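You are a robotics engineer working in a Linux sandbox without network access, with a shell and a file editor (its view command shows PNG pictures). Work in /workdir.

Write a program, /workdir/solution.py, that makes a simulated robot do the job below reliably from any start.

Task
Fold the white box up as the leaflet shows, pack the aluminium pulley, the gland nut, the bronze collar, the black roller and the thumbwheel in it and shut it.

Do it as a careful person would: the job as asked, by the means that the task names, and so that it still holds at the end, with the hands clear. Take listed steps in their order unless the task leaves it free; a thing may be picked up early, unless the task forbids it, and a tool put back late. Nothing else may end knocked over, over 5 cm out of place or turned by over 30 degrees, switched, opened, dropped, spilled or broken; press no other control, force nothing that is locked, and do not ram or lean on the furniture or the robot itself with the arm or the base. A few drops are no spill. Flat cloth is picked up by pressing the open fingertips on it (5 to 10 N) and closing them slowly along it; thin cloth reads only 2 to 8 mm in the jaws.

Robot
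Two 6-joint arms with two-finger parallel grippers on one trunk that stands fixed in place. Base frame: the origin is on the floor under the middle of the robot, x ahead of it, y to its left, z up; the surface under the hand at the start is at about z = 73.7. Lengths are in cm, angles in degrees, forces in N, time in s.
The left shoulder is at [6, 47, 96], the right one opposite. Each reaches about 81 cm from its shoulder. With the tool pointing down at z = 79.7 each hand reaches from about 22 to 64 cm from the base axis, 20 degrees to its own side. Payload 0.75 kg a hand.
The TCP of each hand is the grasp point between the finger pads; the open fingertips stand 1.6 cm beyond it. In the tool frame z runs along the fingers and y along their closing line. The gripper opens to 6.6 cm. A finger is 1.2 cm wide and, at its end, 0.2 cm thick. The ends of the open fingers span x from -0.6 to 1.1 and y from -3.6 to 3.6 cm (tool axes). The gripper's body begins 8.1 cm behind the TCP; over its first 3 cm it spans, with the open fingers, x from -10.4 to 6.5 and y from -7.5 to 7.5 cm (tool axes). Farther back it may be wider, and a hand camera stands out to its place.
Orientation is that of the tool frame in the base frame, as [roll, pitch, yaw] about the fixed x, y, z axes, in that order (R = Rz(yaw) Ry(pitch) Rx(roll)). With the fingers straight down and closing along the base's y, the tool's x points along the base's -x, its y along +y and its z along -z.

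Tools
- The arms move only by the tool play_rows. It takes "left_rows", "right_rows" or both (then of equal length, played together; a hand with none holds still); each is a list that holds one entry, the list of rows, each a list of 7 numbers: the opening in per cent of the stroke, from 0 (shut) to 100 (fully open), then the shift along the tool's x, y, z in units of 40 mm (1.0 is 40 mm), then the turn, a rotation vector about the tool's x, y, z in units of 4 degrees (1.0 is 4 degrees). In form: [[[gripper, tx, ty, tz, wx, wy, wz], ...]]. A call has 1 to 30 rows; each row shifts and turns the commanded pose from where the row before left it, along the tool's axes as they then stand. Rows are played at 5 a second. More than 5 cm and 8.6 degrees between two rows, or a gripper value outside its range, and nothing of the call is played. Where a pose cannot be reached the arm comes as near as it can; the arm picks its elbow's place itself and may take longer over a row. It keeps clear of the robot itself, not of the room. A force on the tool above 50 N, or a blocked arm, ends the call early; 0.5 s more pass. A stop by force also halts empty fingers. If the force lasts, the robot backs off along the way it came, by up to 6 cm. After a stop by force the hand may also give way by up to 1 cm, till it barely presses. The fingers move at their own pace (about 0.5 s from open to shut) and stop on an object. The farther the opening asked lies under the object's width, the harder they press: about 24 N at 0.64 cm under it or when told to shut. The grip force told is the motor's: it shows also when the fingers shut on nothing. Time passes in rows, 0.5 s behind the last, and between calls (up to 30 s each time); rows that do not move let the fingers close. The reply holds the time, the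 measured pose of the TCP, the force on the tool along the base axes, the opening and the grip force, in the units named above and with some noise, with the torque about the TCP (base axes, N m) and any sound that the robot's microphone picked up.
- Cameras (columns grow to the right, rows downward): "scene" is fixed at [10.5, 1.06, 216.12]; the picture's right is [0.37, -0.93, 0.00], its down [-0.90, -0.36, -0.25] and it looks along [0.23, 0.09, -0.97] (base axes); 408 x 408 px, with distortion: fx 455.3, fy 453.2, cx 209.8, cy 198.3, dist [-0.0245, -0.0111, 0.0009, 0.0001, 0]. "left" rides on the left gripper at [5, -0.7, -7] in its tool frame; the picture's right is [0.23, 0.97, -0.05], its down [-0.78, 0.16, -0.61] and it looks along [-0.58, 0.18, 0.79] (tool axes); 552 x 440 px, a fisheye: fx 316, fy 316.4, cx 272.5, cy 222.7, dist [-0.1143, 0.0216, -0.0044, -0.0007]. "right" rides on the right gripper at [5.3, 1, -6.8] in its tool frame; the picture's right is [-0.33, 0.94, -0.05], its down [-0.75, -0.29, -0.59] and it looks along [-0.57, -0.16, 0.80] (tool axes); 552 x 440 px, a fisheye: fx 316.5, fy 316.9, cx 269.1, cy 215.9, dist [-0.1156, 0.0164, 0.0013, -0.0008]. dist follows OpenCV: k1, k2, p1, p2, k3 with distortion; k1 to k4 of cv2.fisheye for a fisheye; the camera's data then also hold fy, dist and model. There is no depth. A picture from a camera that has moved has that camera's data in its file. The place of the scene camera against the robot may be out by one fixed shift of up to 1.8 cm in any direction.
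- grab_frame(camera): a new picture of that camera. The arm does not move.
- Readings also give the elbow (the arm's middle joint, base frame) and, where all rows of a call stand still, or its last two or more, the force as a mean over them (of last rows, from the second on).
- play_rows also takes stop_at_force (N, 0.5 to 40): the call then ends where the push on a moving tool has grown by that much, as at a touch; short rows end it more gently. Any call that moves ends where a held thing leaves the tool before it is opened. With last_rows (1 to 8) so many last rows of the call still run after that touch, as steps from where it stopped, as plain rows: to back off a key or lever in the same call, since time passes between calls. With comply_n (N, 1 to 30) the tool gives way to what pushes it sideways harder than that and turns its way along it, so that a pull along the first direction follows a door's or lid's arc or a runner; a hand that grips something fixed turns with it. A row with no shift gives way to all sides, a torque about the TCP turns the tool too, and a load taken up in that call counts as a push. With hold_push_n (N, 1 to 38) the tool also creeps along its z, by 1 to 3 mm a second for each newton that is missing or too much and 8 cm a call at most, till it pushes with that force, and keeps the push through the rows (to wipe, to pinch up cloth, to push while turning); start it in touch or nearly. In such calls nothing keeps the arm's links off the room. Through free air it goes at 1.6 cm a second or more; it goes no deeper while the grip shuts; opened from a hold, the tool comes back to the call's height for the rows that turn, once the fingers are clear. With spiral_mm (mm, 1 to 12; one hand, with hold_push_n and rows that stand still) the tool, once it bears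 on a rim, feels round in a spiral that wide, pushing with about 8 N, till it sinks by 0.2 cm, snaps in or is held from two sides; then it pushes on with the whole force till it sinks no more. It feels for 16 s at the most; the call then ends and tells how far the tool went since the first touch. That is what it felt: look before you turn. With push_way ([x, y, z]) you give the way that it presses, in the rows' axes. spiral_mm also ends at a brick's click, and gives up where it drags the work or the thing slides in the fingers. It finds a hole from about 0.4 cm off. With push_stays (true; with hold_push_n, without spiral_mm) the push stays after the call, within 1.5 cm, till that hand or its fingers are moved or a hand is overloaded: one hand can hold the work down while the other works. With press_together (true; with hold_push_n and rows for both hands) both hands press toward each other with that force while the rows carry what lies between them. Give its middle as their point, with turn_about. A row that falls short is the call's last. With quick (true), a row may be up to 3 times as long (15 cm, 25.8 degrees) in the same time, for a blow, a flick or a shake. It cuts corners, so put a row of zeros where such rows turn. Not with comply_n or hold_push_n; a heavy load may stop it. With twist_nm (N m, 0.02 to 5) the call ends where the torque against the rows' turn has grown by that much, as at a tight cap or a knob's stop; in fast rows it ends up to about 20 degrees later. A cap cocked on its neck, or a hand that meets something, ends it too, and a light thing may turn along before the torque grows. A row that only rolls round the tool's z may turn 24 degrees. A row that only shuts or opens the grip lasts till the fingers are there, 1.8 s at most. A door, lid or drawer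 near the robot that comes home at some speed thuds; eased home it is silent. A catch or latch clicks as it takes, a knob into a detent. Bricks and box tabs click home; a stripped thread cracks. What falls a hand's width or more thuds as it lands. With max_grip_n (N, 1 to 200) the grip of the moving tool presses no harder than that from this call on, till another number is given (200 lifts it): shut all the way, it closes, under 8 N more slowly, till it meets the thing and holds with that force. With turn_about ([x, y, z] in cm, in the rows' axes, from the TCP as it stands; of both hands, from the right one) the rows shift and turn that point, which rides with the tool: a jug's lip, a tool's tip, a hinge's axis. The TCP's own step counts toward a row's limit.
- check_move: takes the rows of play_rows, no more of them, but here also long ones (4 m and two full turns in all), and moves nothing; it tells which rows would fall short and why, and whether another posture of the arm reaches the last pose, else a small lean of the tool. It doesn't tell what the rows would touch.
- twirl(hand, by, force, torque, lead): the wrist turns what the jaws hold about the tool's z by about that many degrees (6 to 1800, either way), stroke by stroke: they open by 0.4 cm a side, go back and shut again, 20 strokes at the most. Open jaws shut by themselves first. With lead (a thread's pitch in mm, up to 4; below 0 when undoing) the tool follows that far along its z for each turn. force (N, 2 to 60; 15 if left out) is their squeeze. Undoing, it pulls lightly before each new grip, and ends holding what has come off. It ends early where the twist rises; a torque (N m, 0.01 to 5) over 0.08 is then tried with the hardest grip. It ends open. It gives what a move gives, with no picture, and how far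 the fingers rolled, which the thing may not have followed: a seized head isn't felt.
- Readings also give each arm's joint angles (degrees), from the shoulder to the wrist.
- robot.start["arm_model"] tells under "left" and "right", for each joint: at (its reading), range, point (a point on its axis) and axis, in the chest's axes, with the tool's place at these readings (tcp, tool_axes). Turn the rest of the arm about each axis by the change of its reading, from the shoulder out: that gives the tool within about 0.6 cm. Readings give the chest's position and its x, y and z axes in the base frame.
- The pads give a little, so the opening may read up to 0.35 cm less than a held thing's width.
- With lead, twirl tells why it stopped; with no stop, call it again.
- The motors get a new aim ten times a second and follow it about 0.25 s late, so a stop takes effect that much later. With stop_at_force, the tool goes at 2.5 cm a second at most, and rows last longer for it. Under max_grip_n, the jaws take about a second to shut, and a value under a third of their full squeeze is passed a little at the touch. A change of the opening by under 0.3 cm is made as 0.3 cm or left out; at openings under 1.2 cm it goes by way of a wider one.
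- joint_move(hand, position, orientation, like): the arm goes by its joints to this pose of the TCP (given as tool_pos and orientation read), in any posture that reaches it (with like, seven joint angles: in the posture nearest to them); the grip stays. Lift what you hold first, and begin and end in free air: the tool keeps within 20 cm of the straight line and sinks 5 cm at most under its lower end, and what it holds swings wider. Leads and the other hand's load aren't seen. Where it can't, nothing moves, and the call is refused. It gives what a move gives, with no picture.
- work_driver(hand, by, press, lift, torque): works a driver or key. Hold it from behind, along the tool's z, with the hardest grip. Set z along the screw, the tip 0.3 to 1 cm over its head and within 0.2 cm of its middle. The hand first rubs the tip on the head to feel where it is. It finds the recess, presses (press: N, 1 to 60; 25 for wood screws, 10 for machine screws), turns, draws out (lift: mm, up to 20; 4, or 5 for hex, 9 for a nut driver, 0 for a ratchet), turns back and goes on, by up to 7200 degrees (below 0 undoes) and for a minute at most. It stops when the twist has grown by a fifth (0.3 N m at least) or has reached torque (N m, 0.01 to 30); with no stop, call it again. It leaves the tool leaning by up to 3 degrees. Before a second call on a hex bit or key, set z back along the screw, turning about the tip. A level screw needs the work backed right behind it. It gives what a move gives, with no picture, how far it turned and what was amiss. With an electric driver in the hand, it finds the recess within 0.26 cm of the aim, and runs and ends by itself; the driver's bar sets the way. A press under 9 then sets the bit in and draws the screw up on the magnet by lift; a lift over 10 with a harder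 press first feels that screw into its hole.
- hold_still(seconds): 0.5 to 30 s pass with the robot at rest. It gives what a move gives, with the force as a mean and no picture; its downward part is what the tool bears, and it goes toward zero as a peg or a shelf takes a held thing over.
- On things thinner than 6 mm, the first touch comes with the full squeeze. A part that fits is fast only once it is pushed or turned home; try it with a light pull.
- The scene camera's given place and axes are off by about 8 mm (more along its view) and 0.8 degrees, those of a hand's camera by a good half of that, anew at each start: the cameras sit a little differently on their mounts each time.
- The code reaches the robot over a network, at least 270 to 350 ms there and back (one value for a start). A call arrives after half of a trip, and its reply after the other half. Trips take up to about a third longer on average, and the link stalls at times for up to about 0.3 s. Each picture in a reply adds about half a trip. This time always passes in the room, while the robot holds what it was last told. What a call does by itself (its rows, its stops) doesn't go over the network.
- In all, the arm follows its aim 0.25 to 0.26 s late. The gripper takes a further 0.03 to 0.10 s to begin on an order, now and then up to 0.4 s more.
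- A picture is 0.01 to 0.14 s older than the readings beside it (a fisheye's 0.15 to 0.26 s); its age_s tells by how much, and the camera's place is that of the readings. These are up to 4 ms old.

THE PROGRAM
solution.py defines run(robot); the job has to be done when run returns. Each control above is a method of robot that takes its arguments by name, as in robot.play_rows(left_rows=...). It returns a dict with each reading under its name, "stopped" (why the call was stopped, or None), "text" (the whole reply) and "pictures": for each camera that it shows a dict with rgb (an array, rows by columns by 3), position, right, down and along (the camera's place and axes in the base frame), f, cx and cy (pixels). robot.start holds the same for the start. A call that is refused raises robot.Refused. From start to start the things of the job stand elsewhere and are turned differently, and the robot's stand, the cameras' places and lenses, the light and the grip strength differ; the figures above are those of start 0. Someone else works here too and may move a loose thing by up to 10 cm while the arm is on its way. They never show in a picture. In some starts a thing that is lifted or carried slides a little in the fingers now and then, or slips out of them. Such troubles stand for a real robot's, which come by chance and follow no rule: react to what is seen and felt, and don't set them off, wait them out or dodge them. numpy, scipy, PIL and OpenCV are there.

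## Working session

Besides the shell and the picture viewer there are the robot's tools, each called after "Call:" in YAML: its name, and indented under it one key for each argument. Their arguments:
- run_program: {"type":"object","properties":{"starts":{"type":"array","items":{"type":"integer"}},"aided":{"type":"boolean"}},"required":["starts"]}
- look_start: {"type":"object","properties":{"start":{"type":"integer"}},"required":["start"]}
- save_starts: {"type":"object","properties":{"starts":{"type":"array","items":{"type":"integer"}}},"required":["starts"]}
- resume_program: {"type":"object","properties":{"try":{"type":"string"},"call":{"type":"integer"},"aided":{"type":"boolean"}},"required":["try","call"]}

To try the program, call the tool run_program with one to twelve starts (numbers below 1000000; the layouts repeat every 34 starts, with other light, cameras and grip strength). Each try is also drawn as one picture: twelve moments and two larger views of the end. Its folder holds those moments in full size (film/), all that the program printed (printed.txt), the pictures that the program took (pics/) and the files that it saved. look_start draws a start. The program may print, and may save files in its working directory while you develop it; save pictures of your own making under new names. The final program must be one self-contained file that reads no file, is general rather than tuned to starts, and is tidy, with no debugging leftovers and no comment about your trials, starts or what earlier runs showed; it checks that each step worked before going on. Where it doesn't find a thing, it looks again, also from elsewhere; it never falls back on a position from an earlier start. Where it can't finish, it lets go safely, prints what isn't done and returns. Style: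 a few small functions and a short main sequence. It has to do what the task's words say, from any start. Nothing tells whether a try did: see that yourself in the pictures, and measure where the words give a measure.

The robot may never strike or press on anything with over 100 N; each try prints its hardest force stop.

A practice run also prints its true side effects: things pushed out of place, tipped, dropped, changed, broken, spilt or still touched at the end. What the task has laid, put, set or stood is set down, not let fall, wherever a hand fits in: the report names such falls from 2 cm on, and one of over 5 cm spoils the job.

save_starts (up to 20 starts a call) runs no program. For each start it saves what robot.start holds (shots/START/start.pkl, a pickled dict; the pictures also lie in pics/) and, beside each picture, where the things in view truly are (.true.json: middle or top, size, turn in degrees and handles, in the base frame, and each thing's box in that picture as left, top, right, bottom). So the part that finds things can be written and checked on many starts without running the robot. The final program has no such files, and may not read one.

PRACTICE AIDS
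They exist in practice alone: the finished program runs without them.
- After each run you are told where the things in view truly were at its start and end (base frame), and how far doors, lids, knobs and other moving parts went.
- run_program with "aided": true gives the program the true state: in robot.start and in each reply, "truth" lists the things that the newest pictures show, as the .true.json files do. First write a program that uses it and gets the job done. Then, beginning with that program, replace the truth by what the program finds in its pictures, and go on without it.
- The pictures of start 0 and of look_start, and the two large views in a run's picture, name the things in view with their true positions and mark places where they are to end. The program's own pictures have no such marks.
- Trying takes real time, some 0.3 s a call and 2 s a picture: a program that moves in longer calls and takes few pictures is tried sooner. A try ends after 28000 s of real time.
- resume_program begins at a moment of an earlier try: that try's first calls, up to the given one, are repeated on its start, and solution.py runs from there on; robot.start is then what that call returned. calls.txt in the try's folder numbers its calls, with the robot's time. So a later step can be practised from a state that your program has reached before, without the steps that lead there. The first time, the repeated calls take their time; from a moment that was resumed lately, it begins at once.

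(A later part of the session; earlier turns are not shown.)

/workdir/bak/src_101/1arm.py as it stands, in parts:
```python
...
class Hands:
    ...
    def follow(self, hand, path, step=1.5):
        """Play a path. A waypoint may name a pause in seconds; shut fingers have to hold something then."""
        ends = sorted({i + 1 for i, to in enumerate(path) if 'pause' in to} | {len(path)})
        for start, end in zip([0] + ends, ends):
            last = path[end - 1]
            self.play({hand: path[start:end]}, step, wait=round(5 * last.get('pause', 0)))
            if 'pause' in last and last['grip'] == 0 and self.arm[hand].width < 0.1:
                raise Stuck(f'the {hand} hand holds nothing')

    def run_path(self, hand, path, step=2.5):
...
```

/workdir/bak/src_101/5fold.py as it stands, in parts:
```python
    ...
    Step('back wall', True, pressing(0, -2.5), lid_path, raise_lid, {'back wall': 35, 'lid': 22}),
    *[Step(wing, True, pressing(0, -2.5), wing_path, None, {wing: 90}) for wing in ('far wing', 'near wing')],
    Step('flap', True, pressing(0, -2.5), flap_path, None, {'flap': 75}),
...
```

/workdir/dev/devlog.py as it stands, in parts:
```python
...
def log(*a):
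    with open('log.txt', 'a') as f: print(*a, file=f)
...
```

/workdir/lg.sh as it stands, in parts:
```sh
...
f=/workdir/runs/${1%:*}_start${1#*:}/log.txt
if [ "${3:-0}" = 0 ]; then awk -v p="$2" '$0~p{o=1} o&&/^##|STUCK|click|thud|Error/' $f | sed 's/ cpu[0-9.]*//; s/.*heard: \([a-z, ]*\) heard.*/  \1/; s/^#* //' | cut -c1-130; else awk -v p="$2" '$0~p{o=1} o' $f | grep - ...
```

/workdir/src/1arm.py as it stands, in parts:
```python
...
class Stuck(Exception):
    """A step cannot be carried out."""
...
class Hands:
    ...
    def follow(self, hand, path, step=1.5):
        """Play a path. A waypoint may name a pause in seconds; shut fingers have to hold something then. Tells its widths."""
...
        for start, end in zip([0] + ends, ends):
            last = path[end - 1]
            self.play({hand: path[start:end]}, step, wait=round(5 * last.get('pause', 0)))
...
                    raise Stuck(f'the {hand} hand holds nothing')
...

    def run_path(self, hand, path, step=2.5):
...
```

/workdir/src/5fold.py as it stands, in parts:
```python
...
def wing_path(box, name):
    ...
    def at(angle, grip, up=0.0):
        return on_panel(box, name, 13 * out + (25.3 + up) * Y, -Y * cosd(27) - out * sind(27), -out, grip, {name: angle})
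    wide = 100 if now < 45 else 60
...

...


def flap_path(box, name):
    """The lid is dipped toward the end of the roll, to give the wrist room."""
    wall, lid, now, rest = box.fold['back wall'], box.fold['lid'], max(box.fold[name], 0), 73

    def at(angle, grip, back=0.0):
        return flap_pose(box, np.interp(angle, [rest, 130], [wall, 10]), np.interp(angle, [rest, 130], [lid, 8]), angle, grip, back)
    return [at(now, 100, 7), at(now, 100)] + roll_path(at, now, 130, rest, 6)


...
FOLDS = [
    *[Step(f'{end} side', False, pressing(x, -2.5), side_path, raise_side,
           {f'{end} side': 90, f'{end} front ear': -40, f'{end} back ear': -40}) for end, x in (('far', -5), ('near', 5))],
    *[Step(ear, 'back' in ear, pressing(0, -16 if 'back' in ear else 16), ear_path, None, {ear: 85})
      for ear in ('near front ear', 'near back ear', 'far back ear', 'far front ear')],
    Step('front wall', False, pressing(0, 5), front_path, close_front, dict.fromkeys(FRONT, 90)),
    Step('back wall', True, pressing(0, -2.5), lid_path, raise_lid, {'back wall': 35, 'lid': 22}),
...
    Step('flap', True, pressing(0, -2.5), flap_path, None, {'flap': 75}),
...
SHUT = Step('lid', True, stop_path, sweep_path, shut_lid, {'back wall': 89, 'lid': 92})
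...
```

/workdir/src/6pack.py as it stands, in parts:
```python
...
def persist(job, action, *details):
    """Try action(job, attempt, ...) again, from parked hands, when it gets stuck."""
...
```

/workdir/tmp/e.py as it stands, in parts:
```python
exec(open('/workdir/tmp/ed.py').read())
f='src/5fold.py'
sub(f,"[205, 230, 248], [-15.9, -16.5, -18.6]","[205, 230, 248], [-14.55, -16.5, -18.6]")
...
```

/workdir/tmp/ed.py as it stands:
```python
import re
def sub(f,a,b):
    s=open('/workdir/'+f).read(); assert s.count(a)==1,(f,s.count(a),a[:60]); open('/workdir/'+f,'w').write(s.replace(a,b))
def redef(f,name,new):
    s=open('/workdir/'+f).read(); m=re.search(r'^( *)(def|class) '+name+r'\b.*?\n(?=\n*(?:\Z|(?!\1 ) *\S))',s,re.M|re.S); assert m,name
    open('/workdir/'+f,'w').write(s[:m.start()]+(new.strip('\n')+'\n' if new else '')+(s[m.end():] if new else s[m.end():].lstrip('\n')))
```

```bash
cd /workdir && grep -c bend_wall_top src/5fold.py && cat > tmp/e1.py <<'E'
from ed import *
sub('src/1arm.py','''shut fingers have to hold something then."""
        ends = sorted({i + 1 for i, to in enumerate(path) if 'pause' in to} | {len(path)})
''','''shut fingers have to hold something then. Tells its widths."""
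        ends, widths = sorted({i + 1 for i, to in enumerate(path) if 'pause' in to} | {len(path)}), []
''')
sub('src/1arm.py','''            if 'pause' in last and last['grip'] == 0 and self.arm[hand].width < 0.1:
                raise Stuck(f'the {hand} hand holds nothing')
''','''            if 'pause' in last and last['grip'] == 0:
                widths.append(self.arm[hand].width)
                if widths[-1] < 0.1:
                    raise Stuck(f'the {hand} hand holds nothing')
        return widths
''')
sub('src/5fold.py','''def flap_path(box, name):''','''def roll_wing(job, name, attempt):
    """A wing that prises the fingers apart lags behind them, and would come down on the side wall when the lid is shut."""
    if max(job.hands.follow(job.box.lid_hand, wing_path(job.box, name))) > 0.3 + 0.1 * attempt:
        raise Stuck(f'the {name} has not been folded far enough')


def flap_path(box, name):''')
sub('src/5fold.py','wing_path, None, {wing: 90}','wing_path, roll_wing, {wing: 90}')
E
cd tmp && python e1.py && cd .. && cat > dev/y13.py <<'E'
def experiment(job):
    S = FOLDS + [SHUT]
    persist(job, fold, *S[8:])
    persist(job, fold, *S[9:])
E
python mky.py dev/y13.py 'far wing' 101:188 064:164
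```

```text
2
```

Call:
resume_program:
  try: "101_start188"
  call: 383
  aided: true

```text
start 188: the program ran to its end; ended at 910 s after 46 calls; force stops 0; side effects: none; picture: runs/103_start188/film.png
truly, at the start (base frame, cm): white box middle [45.5, -8.2, 73.6], turned 14.0 degrees; aluminium pulley middle [49.2, 44.7, 74.3], turned 139.0 degrees; white box inside top [45.4, -8.1, 73.7], turned 14.0 degrees; gland nut middle [52.0, -40.8, 74.3], turned -177.0 degrees; bronze collar middle [54.2, 23.1, 74.4], turned 169.0 degrees; black roller middle [43.3, -37.9, 74.3], turned -145.0 degrees; thumbwheel middle [52.8, -28.3, 74.3], turned 140.0 degrees; white box left lid wing middle [29.1, 9.7, 73.6], turned to 0.0 degrees (shut 90.0, open 0.0); white box left front ear middle [35.6, -21.7, 73.6], turned to -0.0 degrees (shut 90.0, open 0.0); white box lid middle [40.6, 12.1, 73.6], turned to 0.0 degrees (shut 90.0, open 0.0); white box left back ear middle [30.6, -0.8, 73.6], turned to 0.0 degrees (shut 90.0, open 0.0); white box back wall middle [42.9, 2.2, 73.6], turned to -0.0 degrees (shut 90.0, open 0.0); white box left side middle [33.1, -11.2, 73.6], turned to 0.0 degrees (shut 90.0, open 0.0); white box front wall middle [48.0, -18.7, 73.6], turned to -0.0 degrees (shut 90.0, open 0.0); white box wall top middle [48.6, -21.5, 73.6], turned to -0.0 degrees (shut 90.0, open 0.0); white box lid flap middle [38.3, 21.6, 73.6], turned to 0.0 degrees (shut 90.0, open 0.0)
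truly, at the end (base frame, cm): white box middle [34.8, 2.6, 73.6], turned 1.0 degrees; aluminium pulley middle [49.2, 44.7, 74.3], turned 139.0 degrees; white box inside top [34.8, 2.8, 73.7], turned 1.0 degrees; gland nut middle [52.0, -40.8, 74.3], turned -177.0 degrees; bronze collar middle [59.1, 35.0, 74.4], turned 137.0 degrees; black roller middle [43.3, -37.9, 74.3], turned -145.0 degrees; thumbwheel middle [60.1, -37.3, 74.3], turned 53.0 degrees; white box lid flap middle [34.4, 23.9, 91.5], turned to -0.1 degrees (shut 90.0, open 0.0); white box left lid wing middle [24.8, 17.2, 84.4], turned to 90.2 degrees (shut 90.0, open 0.0); white box lid middle [34.5, 18.9, 83.1], turned to 24.5 degrees (shut 90.0, open 0.0); white box right lid wing middle [44.3, 17.5, 84.4], turned to 88.2 degrees (shut 90.0, open 0.0); white box back wall middle [34.6, 12.9, 75.0], turned to 34.8 degrees (shut 90.0, open 0.0); white box left back ear middle [27.3, 10.5, 76.1], turned to 85.8 degrees (shut 90.0, open 0.0)
truly, parts that move: white box left lid wing turns from 90 (shut) to 0 (open) degrees: 0 at the start, 0 to 153.7 on the way, 90.2 at the end; white box left front ear turns from 90 (shut) to 0 (open) degrees: -0 at the start, -0 to -0 on the way, -0 at the end; white box lid turns from 90 (shut) to 0 (open) degrees: 0 at the start, 0 to 26.4 on the way, 24.5 at the end; white box left back ear turns from 90 (shut) to 0 (open) degrees: 0 at the start, 0 to 86 on the way, 85.8 at the end; white box back wall turns from 90 (shut) to 0 (open) degrees: -0 at the start, -0 to 36.7 on the way, 34.8 at the end; white box left side turns from 90 (shut) to 0 (open) degrees: 0 at the start, 0 to 90.1 on the way, 90 at the end; white box front wall turns from 90 (shut)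 to 0 (open) degrees: -0 at the start, -0 to 89.4 on the way, 89.4 at the end; white box wall top turns from 90 (shut) to 0 (open) degrees: -0 at the start, -0 to 90 on the way, 90 at the end
```

Call:
resume_program:
  try: "064_start164"
  call: 491
  aided: true

```text
start 164: the program ran to its end; ended at 1275 s after 105 calls; force stops 0; side effects: none; picture: runs/104_start164/film.png
truly, at the start (base frame, cm): white box middle [37.4, 3.2, 73.5], turned 35.0 degrees; aluminium pulley middle [31.1, 38.6, 74.3], turned -122.0 degrees; white box inside top [37.3, 3.3, 73.7], turned 35.0 degrees; gland nut middle [39.9, 38.4, 74.3], turned 97.0 degrees; bronze collar middle [26.8, -18.7, 74.4], turned 15.0 degrees; black roller middle [34.0, -29.8, 74.3], turned 106.0 degrees; thumbwheel middle [57.3, -29.4, 74.2], turned 80.0 degrees; white box left front ear middle [33.2, -12.9, 73.5], turned to -0.0 degrees (shut 90.0, open 0.0); white box left side middle [27.0, -4.1, 73.5], turned to 0.0 degrees (shut 90.0, open 0.0); white box back wall middle [31.2, 11.9, 73.5], turned to -0.0 degrees (shut 90.0, open 0.0); white box front wall middle [43.6, -5.6, 73.5], turned to -0.0 degrees (shut 90.0, open 0.0); white box wall top middle [45.2, -8.0, 73.5], turned to -0.0 degrees (shut 90.0, open 0.0); white box lid middle [25.3, 20.3, 73.5], turned to -0.0 degrees (shut 90.0, open 0.0); white box inner wall middle [46.9, -10.3, 73.5], turned to -0.0 degrees (shut 90.0, open 0.0); white box right back ear middle [41.6, 19.2, 73.5], turned to 0.0 degrees (shut 90.0, open 0.0); white box right lid wing middle [34.7, 27.3, 73.5], turned to 0.0 degrees (shut 90.0, open 0.0)
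truly, at the end (base frame, cm): white box middle [44.1, -3.2, 73.5], turned 8.0 degrees; aluminium pulley middle [48.0, 47.7, 74.3], turned -58.0 degrees; white box inside top [44.0, -3.0, 73.7], turned 8.0 degrees; gland nut middle [53.7, 41.7, 74.3], turned 142.0 degrees; bronze collar middle [42.0, -42.3, 74.4], turned -99.0 degrees; black roller middle [33.8, -42.2, 74.3], turned 84.0 degrees; thumbwheel middle [57.3, -29.4, 74.2], turned 80.0 degrees; white box lid flap middle [40.7, 20.0, 89.6], turned to -2.8 degrees (shut 90.0, open 0.0); white box left lid wing middle [32.2, 11.3, 83.3], turned to 89.7 degrees (shut 90.0, open 0.0); white box lid middle [41.6, 14.1, 81.9], turned to 25.7 degrees (shut 90.0, open 0.0); white box right lid wing middle [51.5, 14.1, 83.3], turned to 87.6 degrees (shut 90.0, open 0.0)
truly, parts that move: white box left front ear turns from 90 (shut) to 0 (open) degrees: -0 at the start, -78.3 to 157.2 on the way, 89.6 at the end; white box left side turns from 90 (shut) to 0 (open) degrees: 0 at the start, 0 to 161.1 on the way, 88.7 at the end; white box back wall turns from 90 (shut) to 0 (open) degrees: -0 at the start, -0.5 to 37.7 on the way, 26.8 at the end; white box front wall turns from 90 (shut) to 0 (open) degrees: -0 at the start, -1.1 to 90.6 on the way, 89.5 at the end; white box wall top turns from 90 (shut) to 0 (open) degrees: -0 at the start, -0.3 to 89.2 on the way, 79.7 at the end; white box lid turns from 90 (shut) to 0 (open) degrees: -0 at the start, -0.2 to 53.2 on the way, 25.7 at the end; white box inner wall turns from 90 (shut) to 0 (open) degrees: -0 at the start, -0 to 109.2 on the way, 99.4 at the end; white box right back ear turns from 90 (shut) to 0 (open) degrees: 0 at the start, -77.5 to 158.5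 on the way, 84.7 at the end
```

```bash
cd /workdir && for d in $(ls -d runs/* | tail -2); do echo $d; grep -v '^[0-9]* *$' $d/log.txt | sed 's/box=([^)]*)//; s/ e\[[^]]*\] F\[[^]]*\]//g' | grep 'STUCK\|[LR]w=' | cut -c1-120; done
```

```text
runs/103_start188
800 l[-5.5 42.2 30.4] w6.5 r[-0.2 -2.1 10.7] w6.6 Fl=1 Lw=0 Lid=24 Rw=1 B=37  T=90 I=89 F=89 Rfe=90 Ls=90 Rs=90 Lbe=86 R
## 807 glance p3 box[34.9 1.9 1.6] B=34/37 Lid=26/24 Rw=0/1 cpu0.1 
813 l[13.1 18.3 13.4] w0.2 Rw=0 B=36 
820 l[6.8 16.6 14.3] w0.2 Fl=-8 Lid=26 Rw=140 
826 l[6.5 17.5 13.7] w0.3 Fl=-26 Lid=25 Rw=150  
830 l[9.8 15.4 15.1] w3.3 Fl=0 Lid=26 Rw=88  
## 853 look p5 box[35.1 1.8 2.4] B=32/33 Lid=26/26 Rw=90/88 cpu0.3 
## 863 glance p6 box[35.1 1.8 2.4] B=32/33 Lid=26/26 Lw=0/0 cpu0.1 
876 l[-7.4 17.0 13.9] w0.2 Fl=-13 Lw=140 
883 l[-7.0 18.0 13.4] w0.2 Fl=-30 Lw=154 Lid=24  
887 l[-9.7 16.0 14.6] w3.3 Fl=0 Lw=90  
## 910 look p8 box[35.4 2.0 0.7] B=35/35 Lid=24/24 Lw=90/90 cpu0.3 
runs/104_start164
1030 l[-5.1 43.1 30.7] w6.6 r[-0.1 -2.2 10.7] w6.6 Fl=2 Lid=23 Lw=0 Rw=1  T=80 I=99 F=90 Lfe=90 Rfe=90 Ls=89 Rs=89 Lbe=8
## 1037 glance p3 box[33.9 0.9 0.7] T=90/80 I=90/99 B=33/38 Lid=28/23 Rw=0/1 cpu0.1 
1042 l[13.0 18.3 13.3] w0.2 Rw=0 B=36 
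1049 l[6.7 16.4 14.2] w0.2 Fl=-8 Lid=27 Rw=139  
1056 l[6.6 17.6 13.6] w0.5 Fl=-19 Lid=23 Rw=142 
1060 l[9.9 15.5 14.9] w3.3 Fl=4 Lid=26 Rw=84 
   STUCK the far wing has not been folded far enough
## 1082 look p5 box[33.6 0.9 0.3] T=90/80 I=90/99 B=33/32 Lid=26/26 Rw=95/84 cpu1.5 
## 1093 glance p6 box[33.7 0.9 0.1] T=90/80 I=90/99 B=33/32 Lid=26/26 Rw=95/84 cpu0.1 
1100 l[9.4 15.7 14.8] w0.2 Rw=91  
1107 l[6.6 17.9 13.5] w0.5 Fl=-14 Lid=22 Rw=137 
1113 l[9.9 15.9 14.9] w3.3 Fl=0 Rw=84 
   STUCK the far wing has not been folded far enough
## 1135 look p8 box[33.6 0.8 0.5] T=90/80 I=90/99 B=35/31 Lid=21/26 Rw=94/84 cpu1.5 
## 1146 glance p9 box[33.8 0.8 0.3] T=90/80 I=90/99 B=35/31 Lid=21/26 Rw=94/84 cpu0.1 
1152 l[9.4 16.4 14.9] w0.2 Lid=35 Rw=91  
1158 l[6.4 18.1 13.6] w0.3 Fl=-10 Lid=38 Rw=147  
1165 l[9.8 16.4 14.8] w3.3 Fl=-2 Rw=88 
## 1188 look p11 box[33.6 0.8 -0.1] T=90/80 I=90/99 B=28/26 Lid=22/25 Rw=90/88 cpu0.3 
## 1217 look p13 box[44.2 -3.2 10.3] T=90/80 I=90/99 B=24/27 Lid=27/24 Lw=0/0 cpu0.3 
## 1227 glance p14 box[44.3 -3.2 10.3] T=90/80 I=90/99 B=24/27 Lid=27/24 Lw=0/0 cpu0.1 
1241 l[-7.6 18.8 12.6] w0.2 Fl=-14 Lid=25 Lw=140  
1248 l[-7.2 19.6 12.0] w0.3 Fl=-30 Lid=23 Lw=153 
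1252 l[-9.8 17.8 13.5] w3.3 r[-0.0 -2.1 0.4] w6.6 Fl=-3 Lw=90  
## 1275 look p16 box[44.4 -2.9 8.6] T=90/80 I=90/99 B=31/27 Lid=20/26 Lw=90/90 cpu0.4 
```

```bash
cd /workdir && sed -i 's/13 \* out + (25.3 + up) \* Y/12.6 * out + (25.1 + up) * Y/' src/5fold.py && python mky.py dev/y13.py 'far wing' 101:188 064:164; cat > tmp/wl.sh <<'E'
for d in $(ls -d runs/* | tail -${1:-1}); do echo $d; sed 's/box=([^)]*)//; s/ e\[[^]]*\] F\[[^]]*\]//g' $d/log.txt | grep -v '^##\|w6\.' | grep 'STUCK\|[LR]w=' | cut -c1-100; done
E
```

```text
(no output)
```

Call:
resume_program:
  try: "064_start164"
  call: 491
  aided: true

```text
start 164: the program ran to its end; ended at 1303 s after 118 calls; force stops 0; side effects: none; picture: runs/105_start164/film.png
truly, at the start (base frame, cm): white box middle [37.4, 3.2, 73.5], turned 35.0 degrees; aluminium pulley middle [31.1, 38.6, 74.3], turned -122.0 degrees; white box inside top [37.3, 3.3, 73.7], turned 35.0 degrees; gland nut middle [39.9, 38.4, 74.3], turned 97.0 degrees; bronze collar middle [26.8, -18.7, 74.4], turned 15.0 degrees; black roller middle [34.0, -29.8, 74.3], turned 106.0 degrees; thumbwheel middle [57.3, -29.4, 74.2], turned 80.0 degrees; white box left front ear middle [33.2, -12.9, 73.5], turned to -0.0 degrees (shut 90.0, open 0.0); white box left side middle [27.0, -4.1, 73.5], turned to 0.0 degrees (shut 90.0, open 0.0); white box back wall middle [31.2, 11.9, 73.5], turned to -0.0 degrees (shut 90.0, open 0.0); white box front wall middle [43.6, -5.6, 73.5], turned to -0.0 degrees (shut 90.0, open 0.0); white box wall top middle [45.2, -8.0, 73.5], turned to -0.0 degrees (shut 90.0, open 0.0); white box lid middle [25.3, 20.3, 73.5], turned to -0.0 degrees (shut 90.0, open 0.0); white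 box inner wall middle [46.9, -10.3, 73.5], turned to -0.0 degrees (shut 90.0, open 0.0); white box right back ear middle [41.6, 19.2, 73.5], turned to 0.0 degrees (shut 90.0, open 0.0); white box right lid wing middle [34.7, 27.3, 73.5], turned to 0.0 degrees (shut 90.0, open 0.0)
truly, at the end (base frame, cm): white box middle [43.6, -2.2, 73.5], turned 6.0 degrees; aluminium pulley middle [48.0, 47.7, 74.3], turned -58.0 degrees; white box inside top [43.6, -2.0, 73.7], turned 6.0 degrees; gland nut middle [53.7, 41.7, 74.3], turned 142.0 degrees; bronze collar middle [42.0, -42.3, 74.4], turned -99.0 degrees; black roller middle [33.8, -42.2, 74.3], turned 84.0 degrees; thumbwheel middle [57.3, -29.4, 74.2], turned 80.0 degrees; white box lid flap middle [41.2, 21.2, 89.5], turned to -9.6 degrees (shut 90.0, open 0.0); white box left lid wing middle [32.3, 12.7, 83.4], turned to 87.9 degrees (shut 90.0, open 0.0); white box lid middle [41.9, 15.0, 82.0], turned to 25.4 degrees (shut 90.0, open 0.0); white box right lid wing middle [51.7, 14.7, 83.4], turned to 88.1 degrees (shut 90.0, open 0.0)
truly, parts that move: white box left front ear turns from 90 (shut) to 0 (open) degrees: -0 at the start, -0 to 89.6 on the way, 89.6 at the end; white box left side turns from 90 (shut) to 0 (open) degrees: 0 at the start, 0 to 88.7 on the way, 88.7 at the end; white box back wall turns from 90 (shut) to 0 (open) degrees: -0 at the start, -0 to 37.7 on the way, 27.4 at the end; white box front wall turns from 90 (shut) to 0 (open) degrees: -0 at the start, -0 to 89.5 on the way, 89.5 at the end; white box wall top turns from 90 (shut) to 0 (open) degrees: -0 at the start, -0 to 79.7 on the way, 79.7 at the end; white box lid turns from 90 (shut) to 0 (open) degrees: -0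 at the start, -0 to 34.5 on the way, 25.4 at the end; white box inner wall turns from 90 (shut) to 0 (open) degrees: -0 at the start, -0 to 99.4 on the way, 99.4 at the end; white box right back ear turns from 90 (shut) to 0 (open) degrees: 0 at the start, 0 to 84.9 on the way, 84.7 at the end
```

```bash
cd /workdir && bash tmp/wl.sh
```

```text
runs/105_start164
1042 l[12.6 18.2 13.1] w0.2 Rw=0 B=36 
1049 l[7.3 16.7 13.9] w0.2 Fl=-12 Lid=25 Rw=139 
1056 l[6.9 17.7 13.4] w0.3 Fl=-31 Lid=23 Rw=150  
1060 l[9.8 15.7 14.6] w3.3 Fl=-3 Lid=25 Rw=88  
   STUCK the far wing has not been folded far enough
1127 l[9.9 17.5 13.8] w0.2 Lid=34 Rw=80  
1134 l[7.5 19.9 12.4] w0.4 Fl=-15 Lid=26 Rw=148 
1140 l[9.9 17.6 13.5] w3.3 Fl=-2 Rw=88 
1209 l[-12.6 19.9 11.6] w0.2 Lw=1 B=28 
1216 l[-7.9 18.5 12.7] w0.2 Fl=-19 Lid=23 Lw=141  
1223 l[-7.6 19.3 12.2] w0.3 Fl=-33 Lid=19 Lw=149 
   STUCK the near wing has not been folded far enough
1267 l[-10.1 17.5 13.8] w0.2 Lid=31 Lw=87  
1274 l[-7.8 19.2 12.5] w0.3 Fl=-24 Lw=147 
1276 Lid=30 Lw=148 
1280 l[-9.7 17.3 13.9] w3.3 Fl=-10 Lid=25 Lw=88  
```

```bash
cd /workdir && ls && ls src bak && wc -l src/* && cat final.sh mk.sh && cp -r src bak/src_105
```

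```text
bak
dev
dev_ok040
dry.sh
final.sh
last.sh
lg.sh
mk.sh
mkx.py
mky.py
pics
rec.pkl
rec.py
runs
seg.py
shots
show.sh
solution.py
src
start0
sum.py
tmp
bak:
solution_067.py
solution_073.py
src043
src_055
src_057
src_061
src_062
src_064
src_066
src_067
src_073
src_092
src_101
src_ctx7
src_ok053

src:
1arm.py
2box.py
3see.py
4job.py
5fold.py
6pack.py
  322 src/1arm.py
   95 src/2box.py
  320 src/3see.py
  196 src/4job.py
  436 src/5fold.py
  202 src/6pack.py
 1571 total
#!/bin/bash
cd /workdir; cat src/[1-9]*.py | grep -v '# dev$' > solution.py && python -c "import ast;ast.parse(open('solution.py').read())"; grep -n 'DEV\|log(' solution.py | grep -v np.log; wc solution.py
#!/bin/bash
cd /workdir; cat src/[1-9]*.py dev/devlog.py dev/wrap.py "$@" > solution.py && python -c "import ast;ast.parse(open('solution.py').read())"
```

```bash
cd /workdir && cat src/5fold.py
```

```text
# ---- Folding ----

CREASE_MOMENT = 1.5
WALL_TOP = np.array([0, -8.15, 5.1])
# The lowest of these that works is used, since with a long lever the inner wall gives way before the wall's top bends.
ROLL_HEIGHTS = (1.07, 1.33, 1.58, 1.85)
# Pairs of points on the flat blank's rim, one toward its front and one toward its lid.
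OPPOSITE_EDGES = [((0, -18.85), (0, 32.8)), ((-3, -18.85), (12.2, 26.95)), ((13.4, -13.7), (13.4, 13.55)),
                  ((-13.4, -13.7), (-13.4, 13.55)), ((3, -18.85), (13.4, 13.55))]


def at_rest(angle):
    """Where a crease comes to rest after it was folded this far."""
    return max(0.0, 0.59 * (angle - 11.5))


def against_holder(job, hand, path):
    """One hand follows a path while the other pushes back; the box goes where the holding hand goes."""
    holder = job.hands.arm[OTHER[hand]]
    before = holder.pose()[0]
    pushes = [to['push'] * [0.8, 0.8, 0] for to in path]
    job.hands.play({hand: path, holder.hand: [dict(push=holder.push * Z - p / max(1, np.linalg.norm(p) / 13)) for p in pushes]})
    job.box.middle[:2] += (holder.pose()[0] - before)[:2]


class Arc:
    """The way of one fingertip round a crease that lies on the table."""

    def __init__(self, box, hand, name, along, reach, lean, tilt=0, depth=1.1, slant=0):
        self.box, self.hand, self.reach, self.lean, self.tilt, self.depth = box, hand, reach, lean, tilt, depth
        _, crease, self.out, outline = PANELS[name]
        self.side = toward_box(box, hand) if self.out[0] else X
        self.hinge = np.array([*crease, 0]) + along * np.abs(self.side)
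        self.moment, self.slant = CREASE_MOMENT * np.ptp(np.array(outline) @ self.side[:2]), slant * self.side

    def radial(self, angle):
        return self.out * cosd(angle) + Z * sind(angle)

    def at(self, angle, beyond=0.0, up=0.0, push=0 * Z):
        z = -cosd(self.tilt) * self.radial(90 - self.lean) + sind(self.tilt) * self.side
        point = self.hinge + (self.reach + beyond) * self.radial(angle) + up * Z
        return waypoint(self.box, point, z, -self.side, finger=self.out, push=push)

    def behind(self, angle, force=0.0):
        """The fingertip on the panel's outer face, pushing it round."""
        under = np.interp(angle, [0, 50], [0.3 + 0.2 * self.depth, self.depth])
        return self.at(angle, -under, push=force * self.radial(angle + 90))

    def on_edge(self, angle, force, lift, beyond=0.0):
        """The fingertip pressed square against the panel's cut edge."""
        return self.at(angle, beyond, -0.12, lift * self.radial(angle + 90) - force * (self.radial(angle) + self.slant))

    def onto_edge(self, force):
        """Down to the table just off the flat panel, and in against its edge."""
        return [self.at(0, 0.5, 9), self.at(0, 0.5, 0.3), self.on_edge(0, 0, -5, 0.5), self.on_edge(0, 3, -2.5, 0.2),
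                self.on_edge(0, force, -2.5)]

    def outline(self, angle, force=0):
        return [self.at(0, 0.5, 10), self.on_edge(0, force, 0, 1.3)] + [self.behind(a) for a in np.linspace(0, angle, 4)[1:]]


def grips(box):
    """Ways to take hold of the box: by an upright side or, while it is flat, by two opposite edges between both hands."""
    def pinch(hand, side, tilt):
        way = toward_box(box, hand)
        return {hand: [waypoint(box, [*PANELS[side][1], z] - 4 * way, leaning(way, tilt), -way, grip)
                       for z, grip in [(12, 100)] + [(3, 100)] * 3 + [(3, 0)] * 3]}

    def squeeze(front, back, tilt):
        slant = (back[0] - front[0]) / (back[1] - front[1])
        ends = [Arc(box, hand, wall, x, abs(y - PANELS[wall][1][1]), 12, tilt, slant=slant * np.sign(y))
                for hand, wall, (x, y) in ((box.front_hand, 'front wall', front), (box.lid_hand, 'back wall', back))]
        return {arc.hand: arc.onto_edge(7) + [arc.at(0, 0, 0.4, -6 * (arc.out + arc.slant))] for arc in ends}
    hands = [box.front_hand] if box.fold['lid'] > 5 else [box.front_hand, box.lid_hand]
    sides = [side for side in ('near side', 'far side') if box.fold[side] > 70]
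    return ([pinch(hand, side, tilt) for tilt in (15, 33, 45) for hand in hands for side in sides]
            or [squeeze(*edges, tilt) for edges in OPPOSITE_EDGES for tilt in (0, 20)])


def slide_box(job, place):
    """Slide the box to a place, or as far toward it as any grip has room."""
    def rooms(way):
        return np.minimum.accumulate([np.min([job.room(*work) for work in paths.items()], initial=2) for paths in way])
    boxes = [job.box.moved(p) for p in np.linspace(job.box.place(), place, 6)]
    way = max(zip(*map(grips, boxes)), key=lambda way: (np.sum(rooms(way) > 0), rooms(way)[-1]))
    log('   grip room', rooms(way), list(way[0]))  # dev
    way = way[:max(2, np.sum(rooms(way) > 0))]
    for hand, path in way[0].items():
        job.hands.go(hand, path[0])
    job.hands.play(way[0])
    job.hands.play({hand: [paths[hand][-1] for paths in way] for hand in way[0]}, step=1)
    job.box = boxes[len(way) - 1]
    job.hands.play({hand: path[::-1] for hand, path in way[-1].items()})


def lift_edge(job, arc, force, top):
    """Press a pad against a flat panel's edge and carry the edge up until the crease has taken a set."""
    arm, lift = job.hands.arm[arc.hand], 0.8 * arc.moment / arc.reach
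    against_holder(job, arc.hand, arc.onto_edge(0)[:3])
    arc.hinge[2] += np.clip(arm.pose()[0][2] - arm.goal[0][2], -0.5, 0.1)
    against_holder(job, arc.hand, arc.onto_edge(0.55 * force)[3:])
    against_holder(job, arc.hand, [arc.on_edge(0, force, -2.5)])
    against_holder(job, arc.hand, [arc.on_edge(a, force, lift * min(a / 10, 1)) for a in np.linspace(0, top, 10)]
                   + [arc.at(top, 0.2), arc.at(top, 1.3), arc.at(top / 2, 1.3)])


def push_round(job, hand, pose, angles, force):
    """Follow pose(angle, force) through the angles, adding force wherever the fingertip lags."""
    arm, most = job.hands.arm[hand], 2 * force + 12
    for i, (a, b) in enumerate(zip(angles + angles[-1:] * 4, angles[1:] + angles[-1:] * 4)):
        against_holder(job, hand, [pose(t, force) for t in np.linspace(a, b, int((b - a) / 8) + 2)[1:]])
        way = pose(b, 1)['push']
        lag = (pose(b, 0)['tip'] - arm.pose()[0]) @ way
        if i >= len(angles) - 2 and lag < 0.3:
            break
        force = np.clip(force + 0.9 * lag / arm.give(way), 0, most)
    return force


def fold_over(job, arc, angle):
    """Get under a raised edge, fold the panel over by an angle and keep it there a moment."""
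    low, rest = 15 / arc.reach, at_rest(angle)
    job.hands.play({arc.hand: [arc.at(low, 1.3), arc.behind(low)]})
    angles = [*np.linspace(low, 0.85 * angle, 5), angle]
    force = push_round(job, arc.hand, arc.behind, angles, arc.moment / (arc.reach - arc.depth))
    back = rest - 60 / arc.reach
    path = [arc.behind(a, force * max(0, a - rest) / (angle - rest)) for a in [angle] * 10 + [*np.linspace(angle, back, 9)]]
    against_holder(job, arc.hand, path + [arc.at(back, 1.5), arc.at(back, 1.5, 4)])
    return force


def side_arc(box, name):
    return Arc(box, box.front_hand, name, along=-3, reach=5.12, lean=12, tilt=32 if name == 'far side' else 16)


def side_path(box, name):
    return side_arc(box, name).outline(162, 18)


def raise_side(job, name, attempt):
    arc = side_arc(job.box, name)
    if job.box.fold[name] < 35:
        lift_edge(job, arc, 18 + 2.5 * attempt, 42)
    if fold_over(job, arc, 162) < 6:
        raise Stuck(f'the {name} has not come up')


def on_panel(box, name, point, z, x, grip, fold):
    """A waypoint, given in the flat blank's axes, that rides on a panel."""
    p, z, x = box.at(box.folded(name, np.array(point) + np.array([0 * X, z, x]), **fold))
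    return dict(tip=p, R=frame(z - p, x - p), grip=grip, push=0 * Z)


def roll_path(at, first, top, rest, pause):
    """Shut the fingers on a panel, roll it round its crease, keep it there a while and let it go at rest."""
    path = [at(first, 0) | dict(pause=0.6)] + [at(a, 0) for a in np.linspace(first, top, 12)[1:]]
    path += [at(top, 0) | dict(pause=pause)] + [at(a, 0) for a in np.linspace(top, rest, 6)[1:]]
    return path + [at(rest, 50) | dict(pause=0.4), at(rest, 50, 6.5)]


def ear_path(box, name):
    side, (x, _), out, _ = PANELS[name]
    s, now = np.sign(x), box.fold[name]

    def at(angle, grip, up=0.0):
        return on_panel(box, name, (13.5 + up) * s * X + 11.6 * out, -s * X, s * out, grip, {name: angle, side: 88.5})
    first = max(now, 0)
    bent = first + 0.6 * (now - first)
    take = [to | dict(R=at(first, 0)['R']) for to in (at(bent, 100, 7), at(bent, 100), at((bent + first) / 2, 60))]
    return take + roll_path(at, first, 163, 86, 0)


def front_arcs(box):
    return Arc(box, box.front_hand, 'wall top', 0, 5.6, 20), Arc(box, box.front_hand, 'front wall', 0, 10.4, 35, depth=2.8)


def roll_pose(box, angle, force, near=1.3):
    """The inner finger on the inner wall, at an angle from the upright round the place where the wall's top will be.

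    Up to the upright it rides on the rising wall; from there it keeps as near to the top as it has come.
    """
    along = WALL_TOP[2] * cosd(min(angle, 0))
    radius = np.sqrt(along ** 2 + near * (near + 2 * WALL_TOP[2])) - along
    radius = np.interp(angle, [105, 132, 152], [radius, 2.85, 4.85])
    way = np.interp(angle, [-115, -65, 0, 56, 73, 132, 152], [35, 75, 105, 153, 188, 202, 220])
    z = leaning(Y, np.interp(angle, [90, 150], [35, 0]))
    push = -force * leaning(-Y, way)
    push[1] = min(push[1], 4.5 + 0.15 * push[2])
    return waypoint(box, WALL_TOP - radius * leaning(-Y, angle), z, -X, 55, finger=Y, push=push)


def latch_pose(box, z, grip, force=0.0, down=0.0):
    """The fingers astride the double wall."""
    return waypoint(box, [0, -8.1 if grip else -7.8, z], -Z, -X, grip, push=-force * Y - down * Z)


def front_path(box, _):
    top, wall = front_arcs(box)
    return top.outline(50) + wall.outline(90) + [roll_pose(box, a, 0) for a in (-115, 0, 105, 152)] + seating_path(box)[:1]


def work_round_top(job, height):
    """Work the fingertip from a height round the wall's narrow top, with more force where it makes little headway.

    Tells whether that height gave it enough of a lever.
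    """
    box, hand = job.box, job.box.front_hand
    force, angle, near = 8, -90, max(1.2, height - 0.15)
    against_holder(job, hand, [roll_pose(box, 0, 2, height)] * 2 + [roll_pose(box, 12, 6, near)])
    for _ in range(18):
        tip, R = job.hands.arm[hand].pose()
        _, y, z = box.local(tip + 1.8 * R[:, 1] * np.sign(R[:, 1] @ box.axes() @ Y)) - WALL_TOP
        before, angle = angle, np.degrees(np.arctan2(y, z))
        if angle < np.interp(force, [8, 12, 18, 40], [-5, 11, 19, 35]):
            return False
        if angle > 105:
            break
        force = min(force + 3.5 * (angle - before < 10), 40)
        against_holder(job, hand, [roll_pose(box, angle + 8, force, near)])
    return angle > 60


def roll_wall_top(job):
    """Stand the front wall up and try ever longer levers on its top. Tells if the finger got round."""
    push_round(job, job.box.front_hand, functools.partial(roll_pose, job.box, near=ROLL_HEIGHTS[0]), [-115, 0], 5)
    return any(work_round_top(job, height) for height in ROLL_HEIGHTS)


def bend_wall_top(job):
    """With a longer lever, put a first bend into a front wall that has come up all in one piece."""
    def pose(angle, force):
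        return waypoint(box, WALL_TOP - 4 * leaning(-Y, angle), leaning(Y, 35), -X, 100, Y, -force * leaning(-Y, angle + 90))
    box, hand = job.box, job.box.front_hand
    against_holder(job, hand, [roll_pose(box, -70, 0), pose(-40, 0), pose(-10, 0)])
    push_round(job, hand, pose, [-10, 20, 50, 85], 5)
    against_holder(job, hand, [pose(angle, 0) for angle in range(70, -91, -20)] + [roll_pose(box, -115, 0)])


def stand_front_wall(job, attempt):
    """Raise the front wall and roll the inner wall down over the ears."""
    box, hand = job.box, job.box.front_hand
    top, wall = front_arcs(box)
    if box.fold['front wall'] < 25:
        lift_edge(job, top, 20 + attempt, 50)
        fold_over(job, wall, 90)
    first, away = roll_pose(box, -115, 0), box.axes() @ -Y
    job.hands.play({hand: [dict(first, tip=first['tip'] + 4.5 * away + up * Z) for up in (9, 0)] + [first]})
    if not roll_wall_top(job):
        bend_wall_top(job)
        if not roll_wall_top(job):
            raise Stuck('the inner wall does not go over the ears')
    push_round(job, hand, functools.partial(roll_pose, box), [115, 132, 141, 146, 150], 11)


def straddle_front_wall(job):
    """Stand a front wall that has sprung open up again, and keep the outer finger on it while the inner one goes down."""
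    box, hand = job.box, job.box.front_hand
    outer = Arc(box, hand, 'front wall', 0, 5.1, 35, depth=1.6)
    job.hands.play({hand: [outer.at(15, 5, 9), outer.at(15, 5), outer.behind(35)]})
    force = min(push_round(job, hand, outer.behind, [35, 65, 86], 2), 6)
    against_holder(job, hand, [waypoint(box, [0, -8.35, z], leaning(Y, tilt), -X, grip, -Y, force * Y - down * Z)
                               for z, tilt, grip, down in [(4.3, 35, 100, 0), *[(4.3, 35, 42, 0)] * 5, (3.5, 0, 42, 8), (1.5, 0, 42, 6)]])


def latch_inner_wall(job):
    """Squeeze and push the inner wall's foot along the floor; then, with the grip eased, draw its tabs down into their slots."""
    box, hand = job.box, job.box.front_hand
    arm = job.hands.arm[hand]
    for force in [8, 16, 22] + [25] * 18:
        against_holder(job, hand, [latch_pose(box, 1.4, 0, force, -0.2 * force)] * 5)
        if arm.width < 0.4:
            raise Stuck('the front wall has not come up')
        if arm.width < 0.87:
            break
    firm = np.clip(force, 14, 20)
    against_holder(job, hand, [latch_pose(box, 1.4, 0, firm)] + [latch_pose(box, 1.4, 19, firm, 3)] * 4)
    for z, force, down in ((1.1, firm, 9), (0.8, firm - 1, 10), (0.5, 10, 9)):
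        against_holder(job, hand, [latch_pose(box, z, 19, force, down)] * 3)
    against_holder(job, hand, [latch_pose(box, 0.5, 19), *[latch_pose(box, 0.6, 100)] * 4, latch_pose(box, 9, 100)])


def seating_path(box):
    """The shut fingertips press on the inner edge of the wall's top, which drives the tabs fully home."""
    return [waypoint(box, [0, -7.6, z], -Z, 0.7 * Y - X, 0, push=-force * Z)
            for z, force in ((9, 0), (6, 0), (5.3, 0), *[(5.3, 26)] * 3, (5.3, 0), (9, 0))]


def close_front(job, _, attempt):
    hands, hand = job.hands, job.box.front_hand
    if not hands.clicks or job.box.fold['front wall'] < 78:
        hands.clicks = 0
        if sum(job.box.fold[name] for name in FRONT) > 120:
            straddle_front_wall(job)
        else:
            stand_front_wall(job, attempt)
        latch_inner_wall(job)
    hands.follow(hand, seating_path(job.box))
    if not hands.clicks:
        raise Stuck('the tabs of the inner wall have not clicked home')


def flap_pose(box, wall, lid, flap, grip=0, back=0.0, inside=0.0):
    return on_panel(box, 'flap', [0, 30.4 + back, inside], -Y, -X, grip, {'back wall': wall, 'lid': lid, 'flap': flap})


def lid_arc(box):
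    """The lid is lifted by the slanting end of a wing, since its flap would buckle."""
    return Arc(box, box.lid_hand, 'lid', 12.2, 13.86, 25, slant=0.34)


def back_wall_path(box):
    """Get under the flap's raised edge, lift the lid, take it by the flap and pull the back wall up with it."""
    arc = Arc(box, box.lid_hand, 'lid', 0, 19.54, 25)
    path = [arc.at(0, 1.3, 16), arc.at(1.5, 1.3)]
    path += [arc.at(a, np.interp(a, [1.5, 8, 25, 55], [-0.5, -1.4, -1.5, -2.4])) for a in (1.5, 8, 16, 25, 35, 45, 55, 65)]
    path += [flap_pose(box, 0, 65, 8, g, inside=0.031 * g) for g in (100, 80, 60, 40, 20)]
    path += [flap_pose(box, 0, 65, 8) | dict(pause=0.6)]
    up = [flap_pose(box, b, np.interp(b, [0, 70], [65, 16]), 0) for b in np.linspace(10, 86, 8)]
    path += [to | dict(push=-7 * to['R'][:, 2]) for to in up]
    path += [path[-1] | dict(pause=4)] + [flap_pose(box, b, 18, 0) for b in (70, 54)]
    return path + [flap_pose(box, 54, 18, 0, 70) | dict(pause=0.6), flap_pose(box, 54, 18, 0, 70, 6)]


def lid_path(box, _):
    return lid_arc(box).outline(60) + back_wall_path(box)


def raise_lid(job, _, attempt):
    arc = lid_arc(job.box)
    if job.box.folded('flap', 32.8 * Y)[2] < 6:
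        lift_edge(job, arc, 13 + 2 * attempt, 60)
    job.hands.follow(arc.hand, [arc.at(0, 7, 16)] + back_wall_path(job.box))


def wing_path(box, name):
    out, now = PANELS[name][2], max(box.fold[name], 0)

    def at(angle, grip, up=0.0):
        return on_panel(box, name, 12.6 * out + (25.1 + up) * Y, -Y * cosd(27) - out * sind(27), -out, grip, {name: angle})
    wide = 100 if now < 45 else 60
    return [at(now, wide, 6), at(now, wide)] + roll_path(at, now, 158, 88, 5)


def roll_wing(job, name, attempt):
    """A wing that prises the fingers apart lags behind them, and would come down on the side wall when the lid is shut."""
    if max(job.hands.follow(job.box.lid_hand, wing_path(job.box, name))) > 0.3 + 0.1 * attempt:
        raise Stuck(f'the {name} has not been folded far enough')


def flap_path(box, name):
    """The lid is dipped toward the end of the roll, to give the wrist room."""
    wall, lid, now, rest = box.fold['back wall'], box.fold['lid'], max(box.fold[name], 0), 73

    def at(angle, grip, back=0.0):
        return flap_pose(box, np.interp(angle, [rest, 130], [wall, 10]), np.interp(angle, [rest, 130], [lid, 8]), angle, grip, back)
    return [at(now, 100, 7), at(now, 100)] + roll_path(at, now, 130, rest, 6)


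def wrench_pose(box, lid, force=0.0):
    """The lower finger on the back wall, the upper one on the lid, which is folded by an angle."""
    low = np.array([0, 8.3, 4.0])
    way, out = -Y * sind(lid) + Z * cosd(lid), Y * cosd(lid) + Z * sind(lid)
    start = np.array([0, 8.15, 5.11]) + 0.15 * out - low
    across = unit(start + way * (np.sqrt(6.6 ** 2 - (start @ out) ** 2) - start @ way))
    return waypoint(box, low + 3.3 * across, np.cross(X, across), -X, push=-force * out)


def front_pose(box, y, z, force=0.0):
    """The leading corners of both fingertips at a place before the box."""
    return waypoint(box, [0, y - 0.49, z - 0.85], leaning(Y, 60), -Y, push=force * Y)


def tuck_pose(box, lid, flap, force=0.0):
    _, y, z = box.folded('flap', np.array([0, 30.8, -0.15]), **{'back wall': 90, 'lid': lid, 'flap': flap})
    return front_pose(box, y, z, force)


def stop_path(box, _):
    return [front_pose(box, -12, 12), front_pose(box, -11, 4.3), front_pose(box, -8.3, 4.3)]


def sweep_path(box, _):
    """In under the lid from behind, which stands it and the back wall up, and on round the lid's crease."""
    path = [waypoint(box, [0, y, z], -Y * cosd(a) - Z * sind(a), -X, g) for y, z, a, g in
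            ((33, 18, 25, 0), (33, 7.5, 12, 0), (20, 8, 12, 0), (14, 8.5, 16, 0), (11, 8, 20, 40), (9.5, 7, 22, 100))]
    return path + [wrench_pose(box, 35, 3), wrench_pose(box, 90)]


def shut_lid(job, name, _):
    hands, box = job.hands, job.box
    back, front = box.lid_hand, box.front_hand
    hands.follow(back, sweep_path(box, name)[:-1])
    force = push_round(job, back, functools.partial(wrench_pose, box), [35, 50, 64], 4)
    hands.play({front: [front_pose(box, -12, 4.3), front_pose(box, -12, 9), tuck_pose(box, 64, 50)]})
    for lid, flap, push in ((64, 75, 0), (64, 95, 3), (64, 112, 6), (71, 106, 5), (78, 99, 4), (78, 99, 4)):
        hands.play({back: [wrench_pose(box, lid, force)], front: [tuck_pose(box, lid, flap, push)]}, step=0.5)
    hands.play({back: [wrench_pose(box, 83, force + 2)]})
    hands.play({front: [front_pose(box, -11, 7)]})
    home = wrench_pose(box, 90, 10)
    hands.play({back: [wrench_pose(box, 90, force), home, dict(tip=home['tip'] + box.axes() @ (0.8 * Y))]}, wait=20)
    hands.let_go(back)


# A step of the leaflet. The hand at the lid's end (or else the front's) goes to the start of path(box, name) and does
# work(job, name, attempt), or just follows the path, while the other one has followed hold(box, hand). The folds then
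# come to rest as in result.
Step = namedtuple('Step', 'name at_lid hold path work result')


def pressing(x, y):
    return functools.partial(hold_path, spot=(x, y))


FRONT = ('front wall', 'wall top', 'inner wall')
FOLDS = [
    *[Step(f'{end} side', False, pressing(x, -2.5), side_path, raise_side,
           {f'{end} side': 90, f'{end} front ear': -40, f'{end} back ear': -40}) for end, x in (('far', -5), ('near', 5))],
    *[Step(ear, 'back' in ear, pressing(0, -16 if 'back' in ear else 16), ear_path, None, {ear: 85})
      for ear in ('near front ear', 'near back ear', 'far back ear', 'far front ear')],
    Step('front wall', False, pressing(0, 5), front_path, close_front, dict.fromkeys(FRONT, 90)),
    Step('back wall', True, pressing(0, -2.5), lid_path, raise_lid, {'back wall': 35, 'lid': 22}),
    *[Step(wing, True, pressing(0, -2.5), wing_path, roll_wing, {wing: 90}) for wing in ('far wing', 'near wing')],
    Step('flap', True, pressing(0, -2.5), flap_path, None, {'flap': 75}),
]
SHUT = Step('lid', True, stop_path, sweep_path, shut_lid, {'back wall': 89, 'lid': 92})


def worker(step, box):
    return box.lid_hand if step.at_lid else box.front_hand


def step_paths(step, box):
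    hand = worker(step, box)
    return {hand: step.path(box, step.name), OTHER[hand]: step.hold(box, OTHER[hand])[1:]}
```

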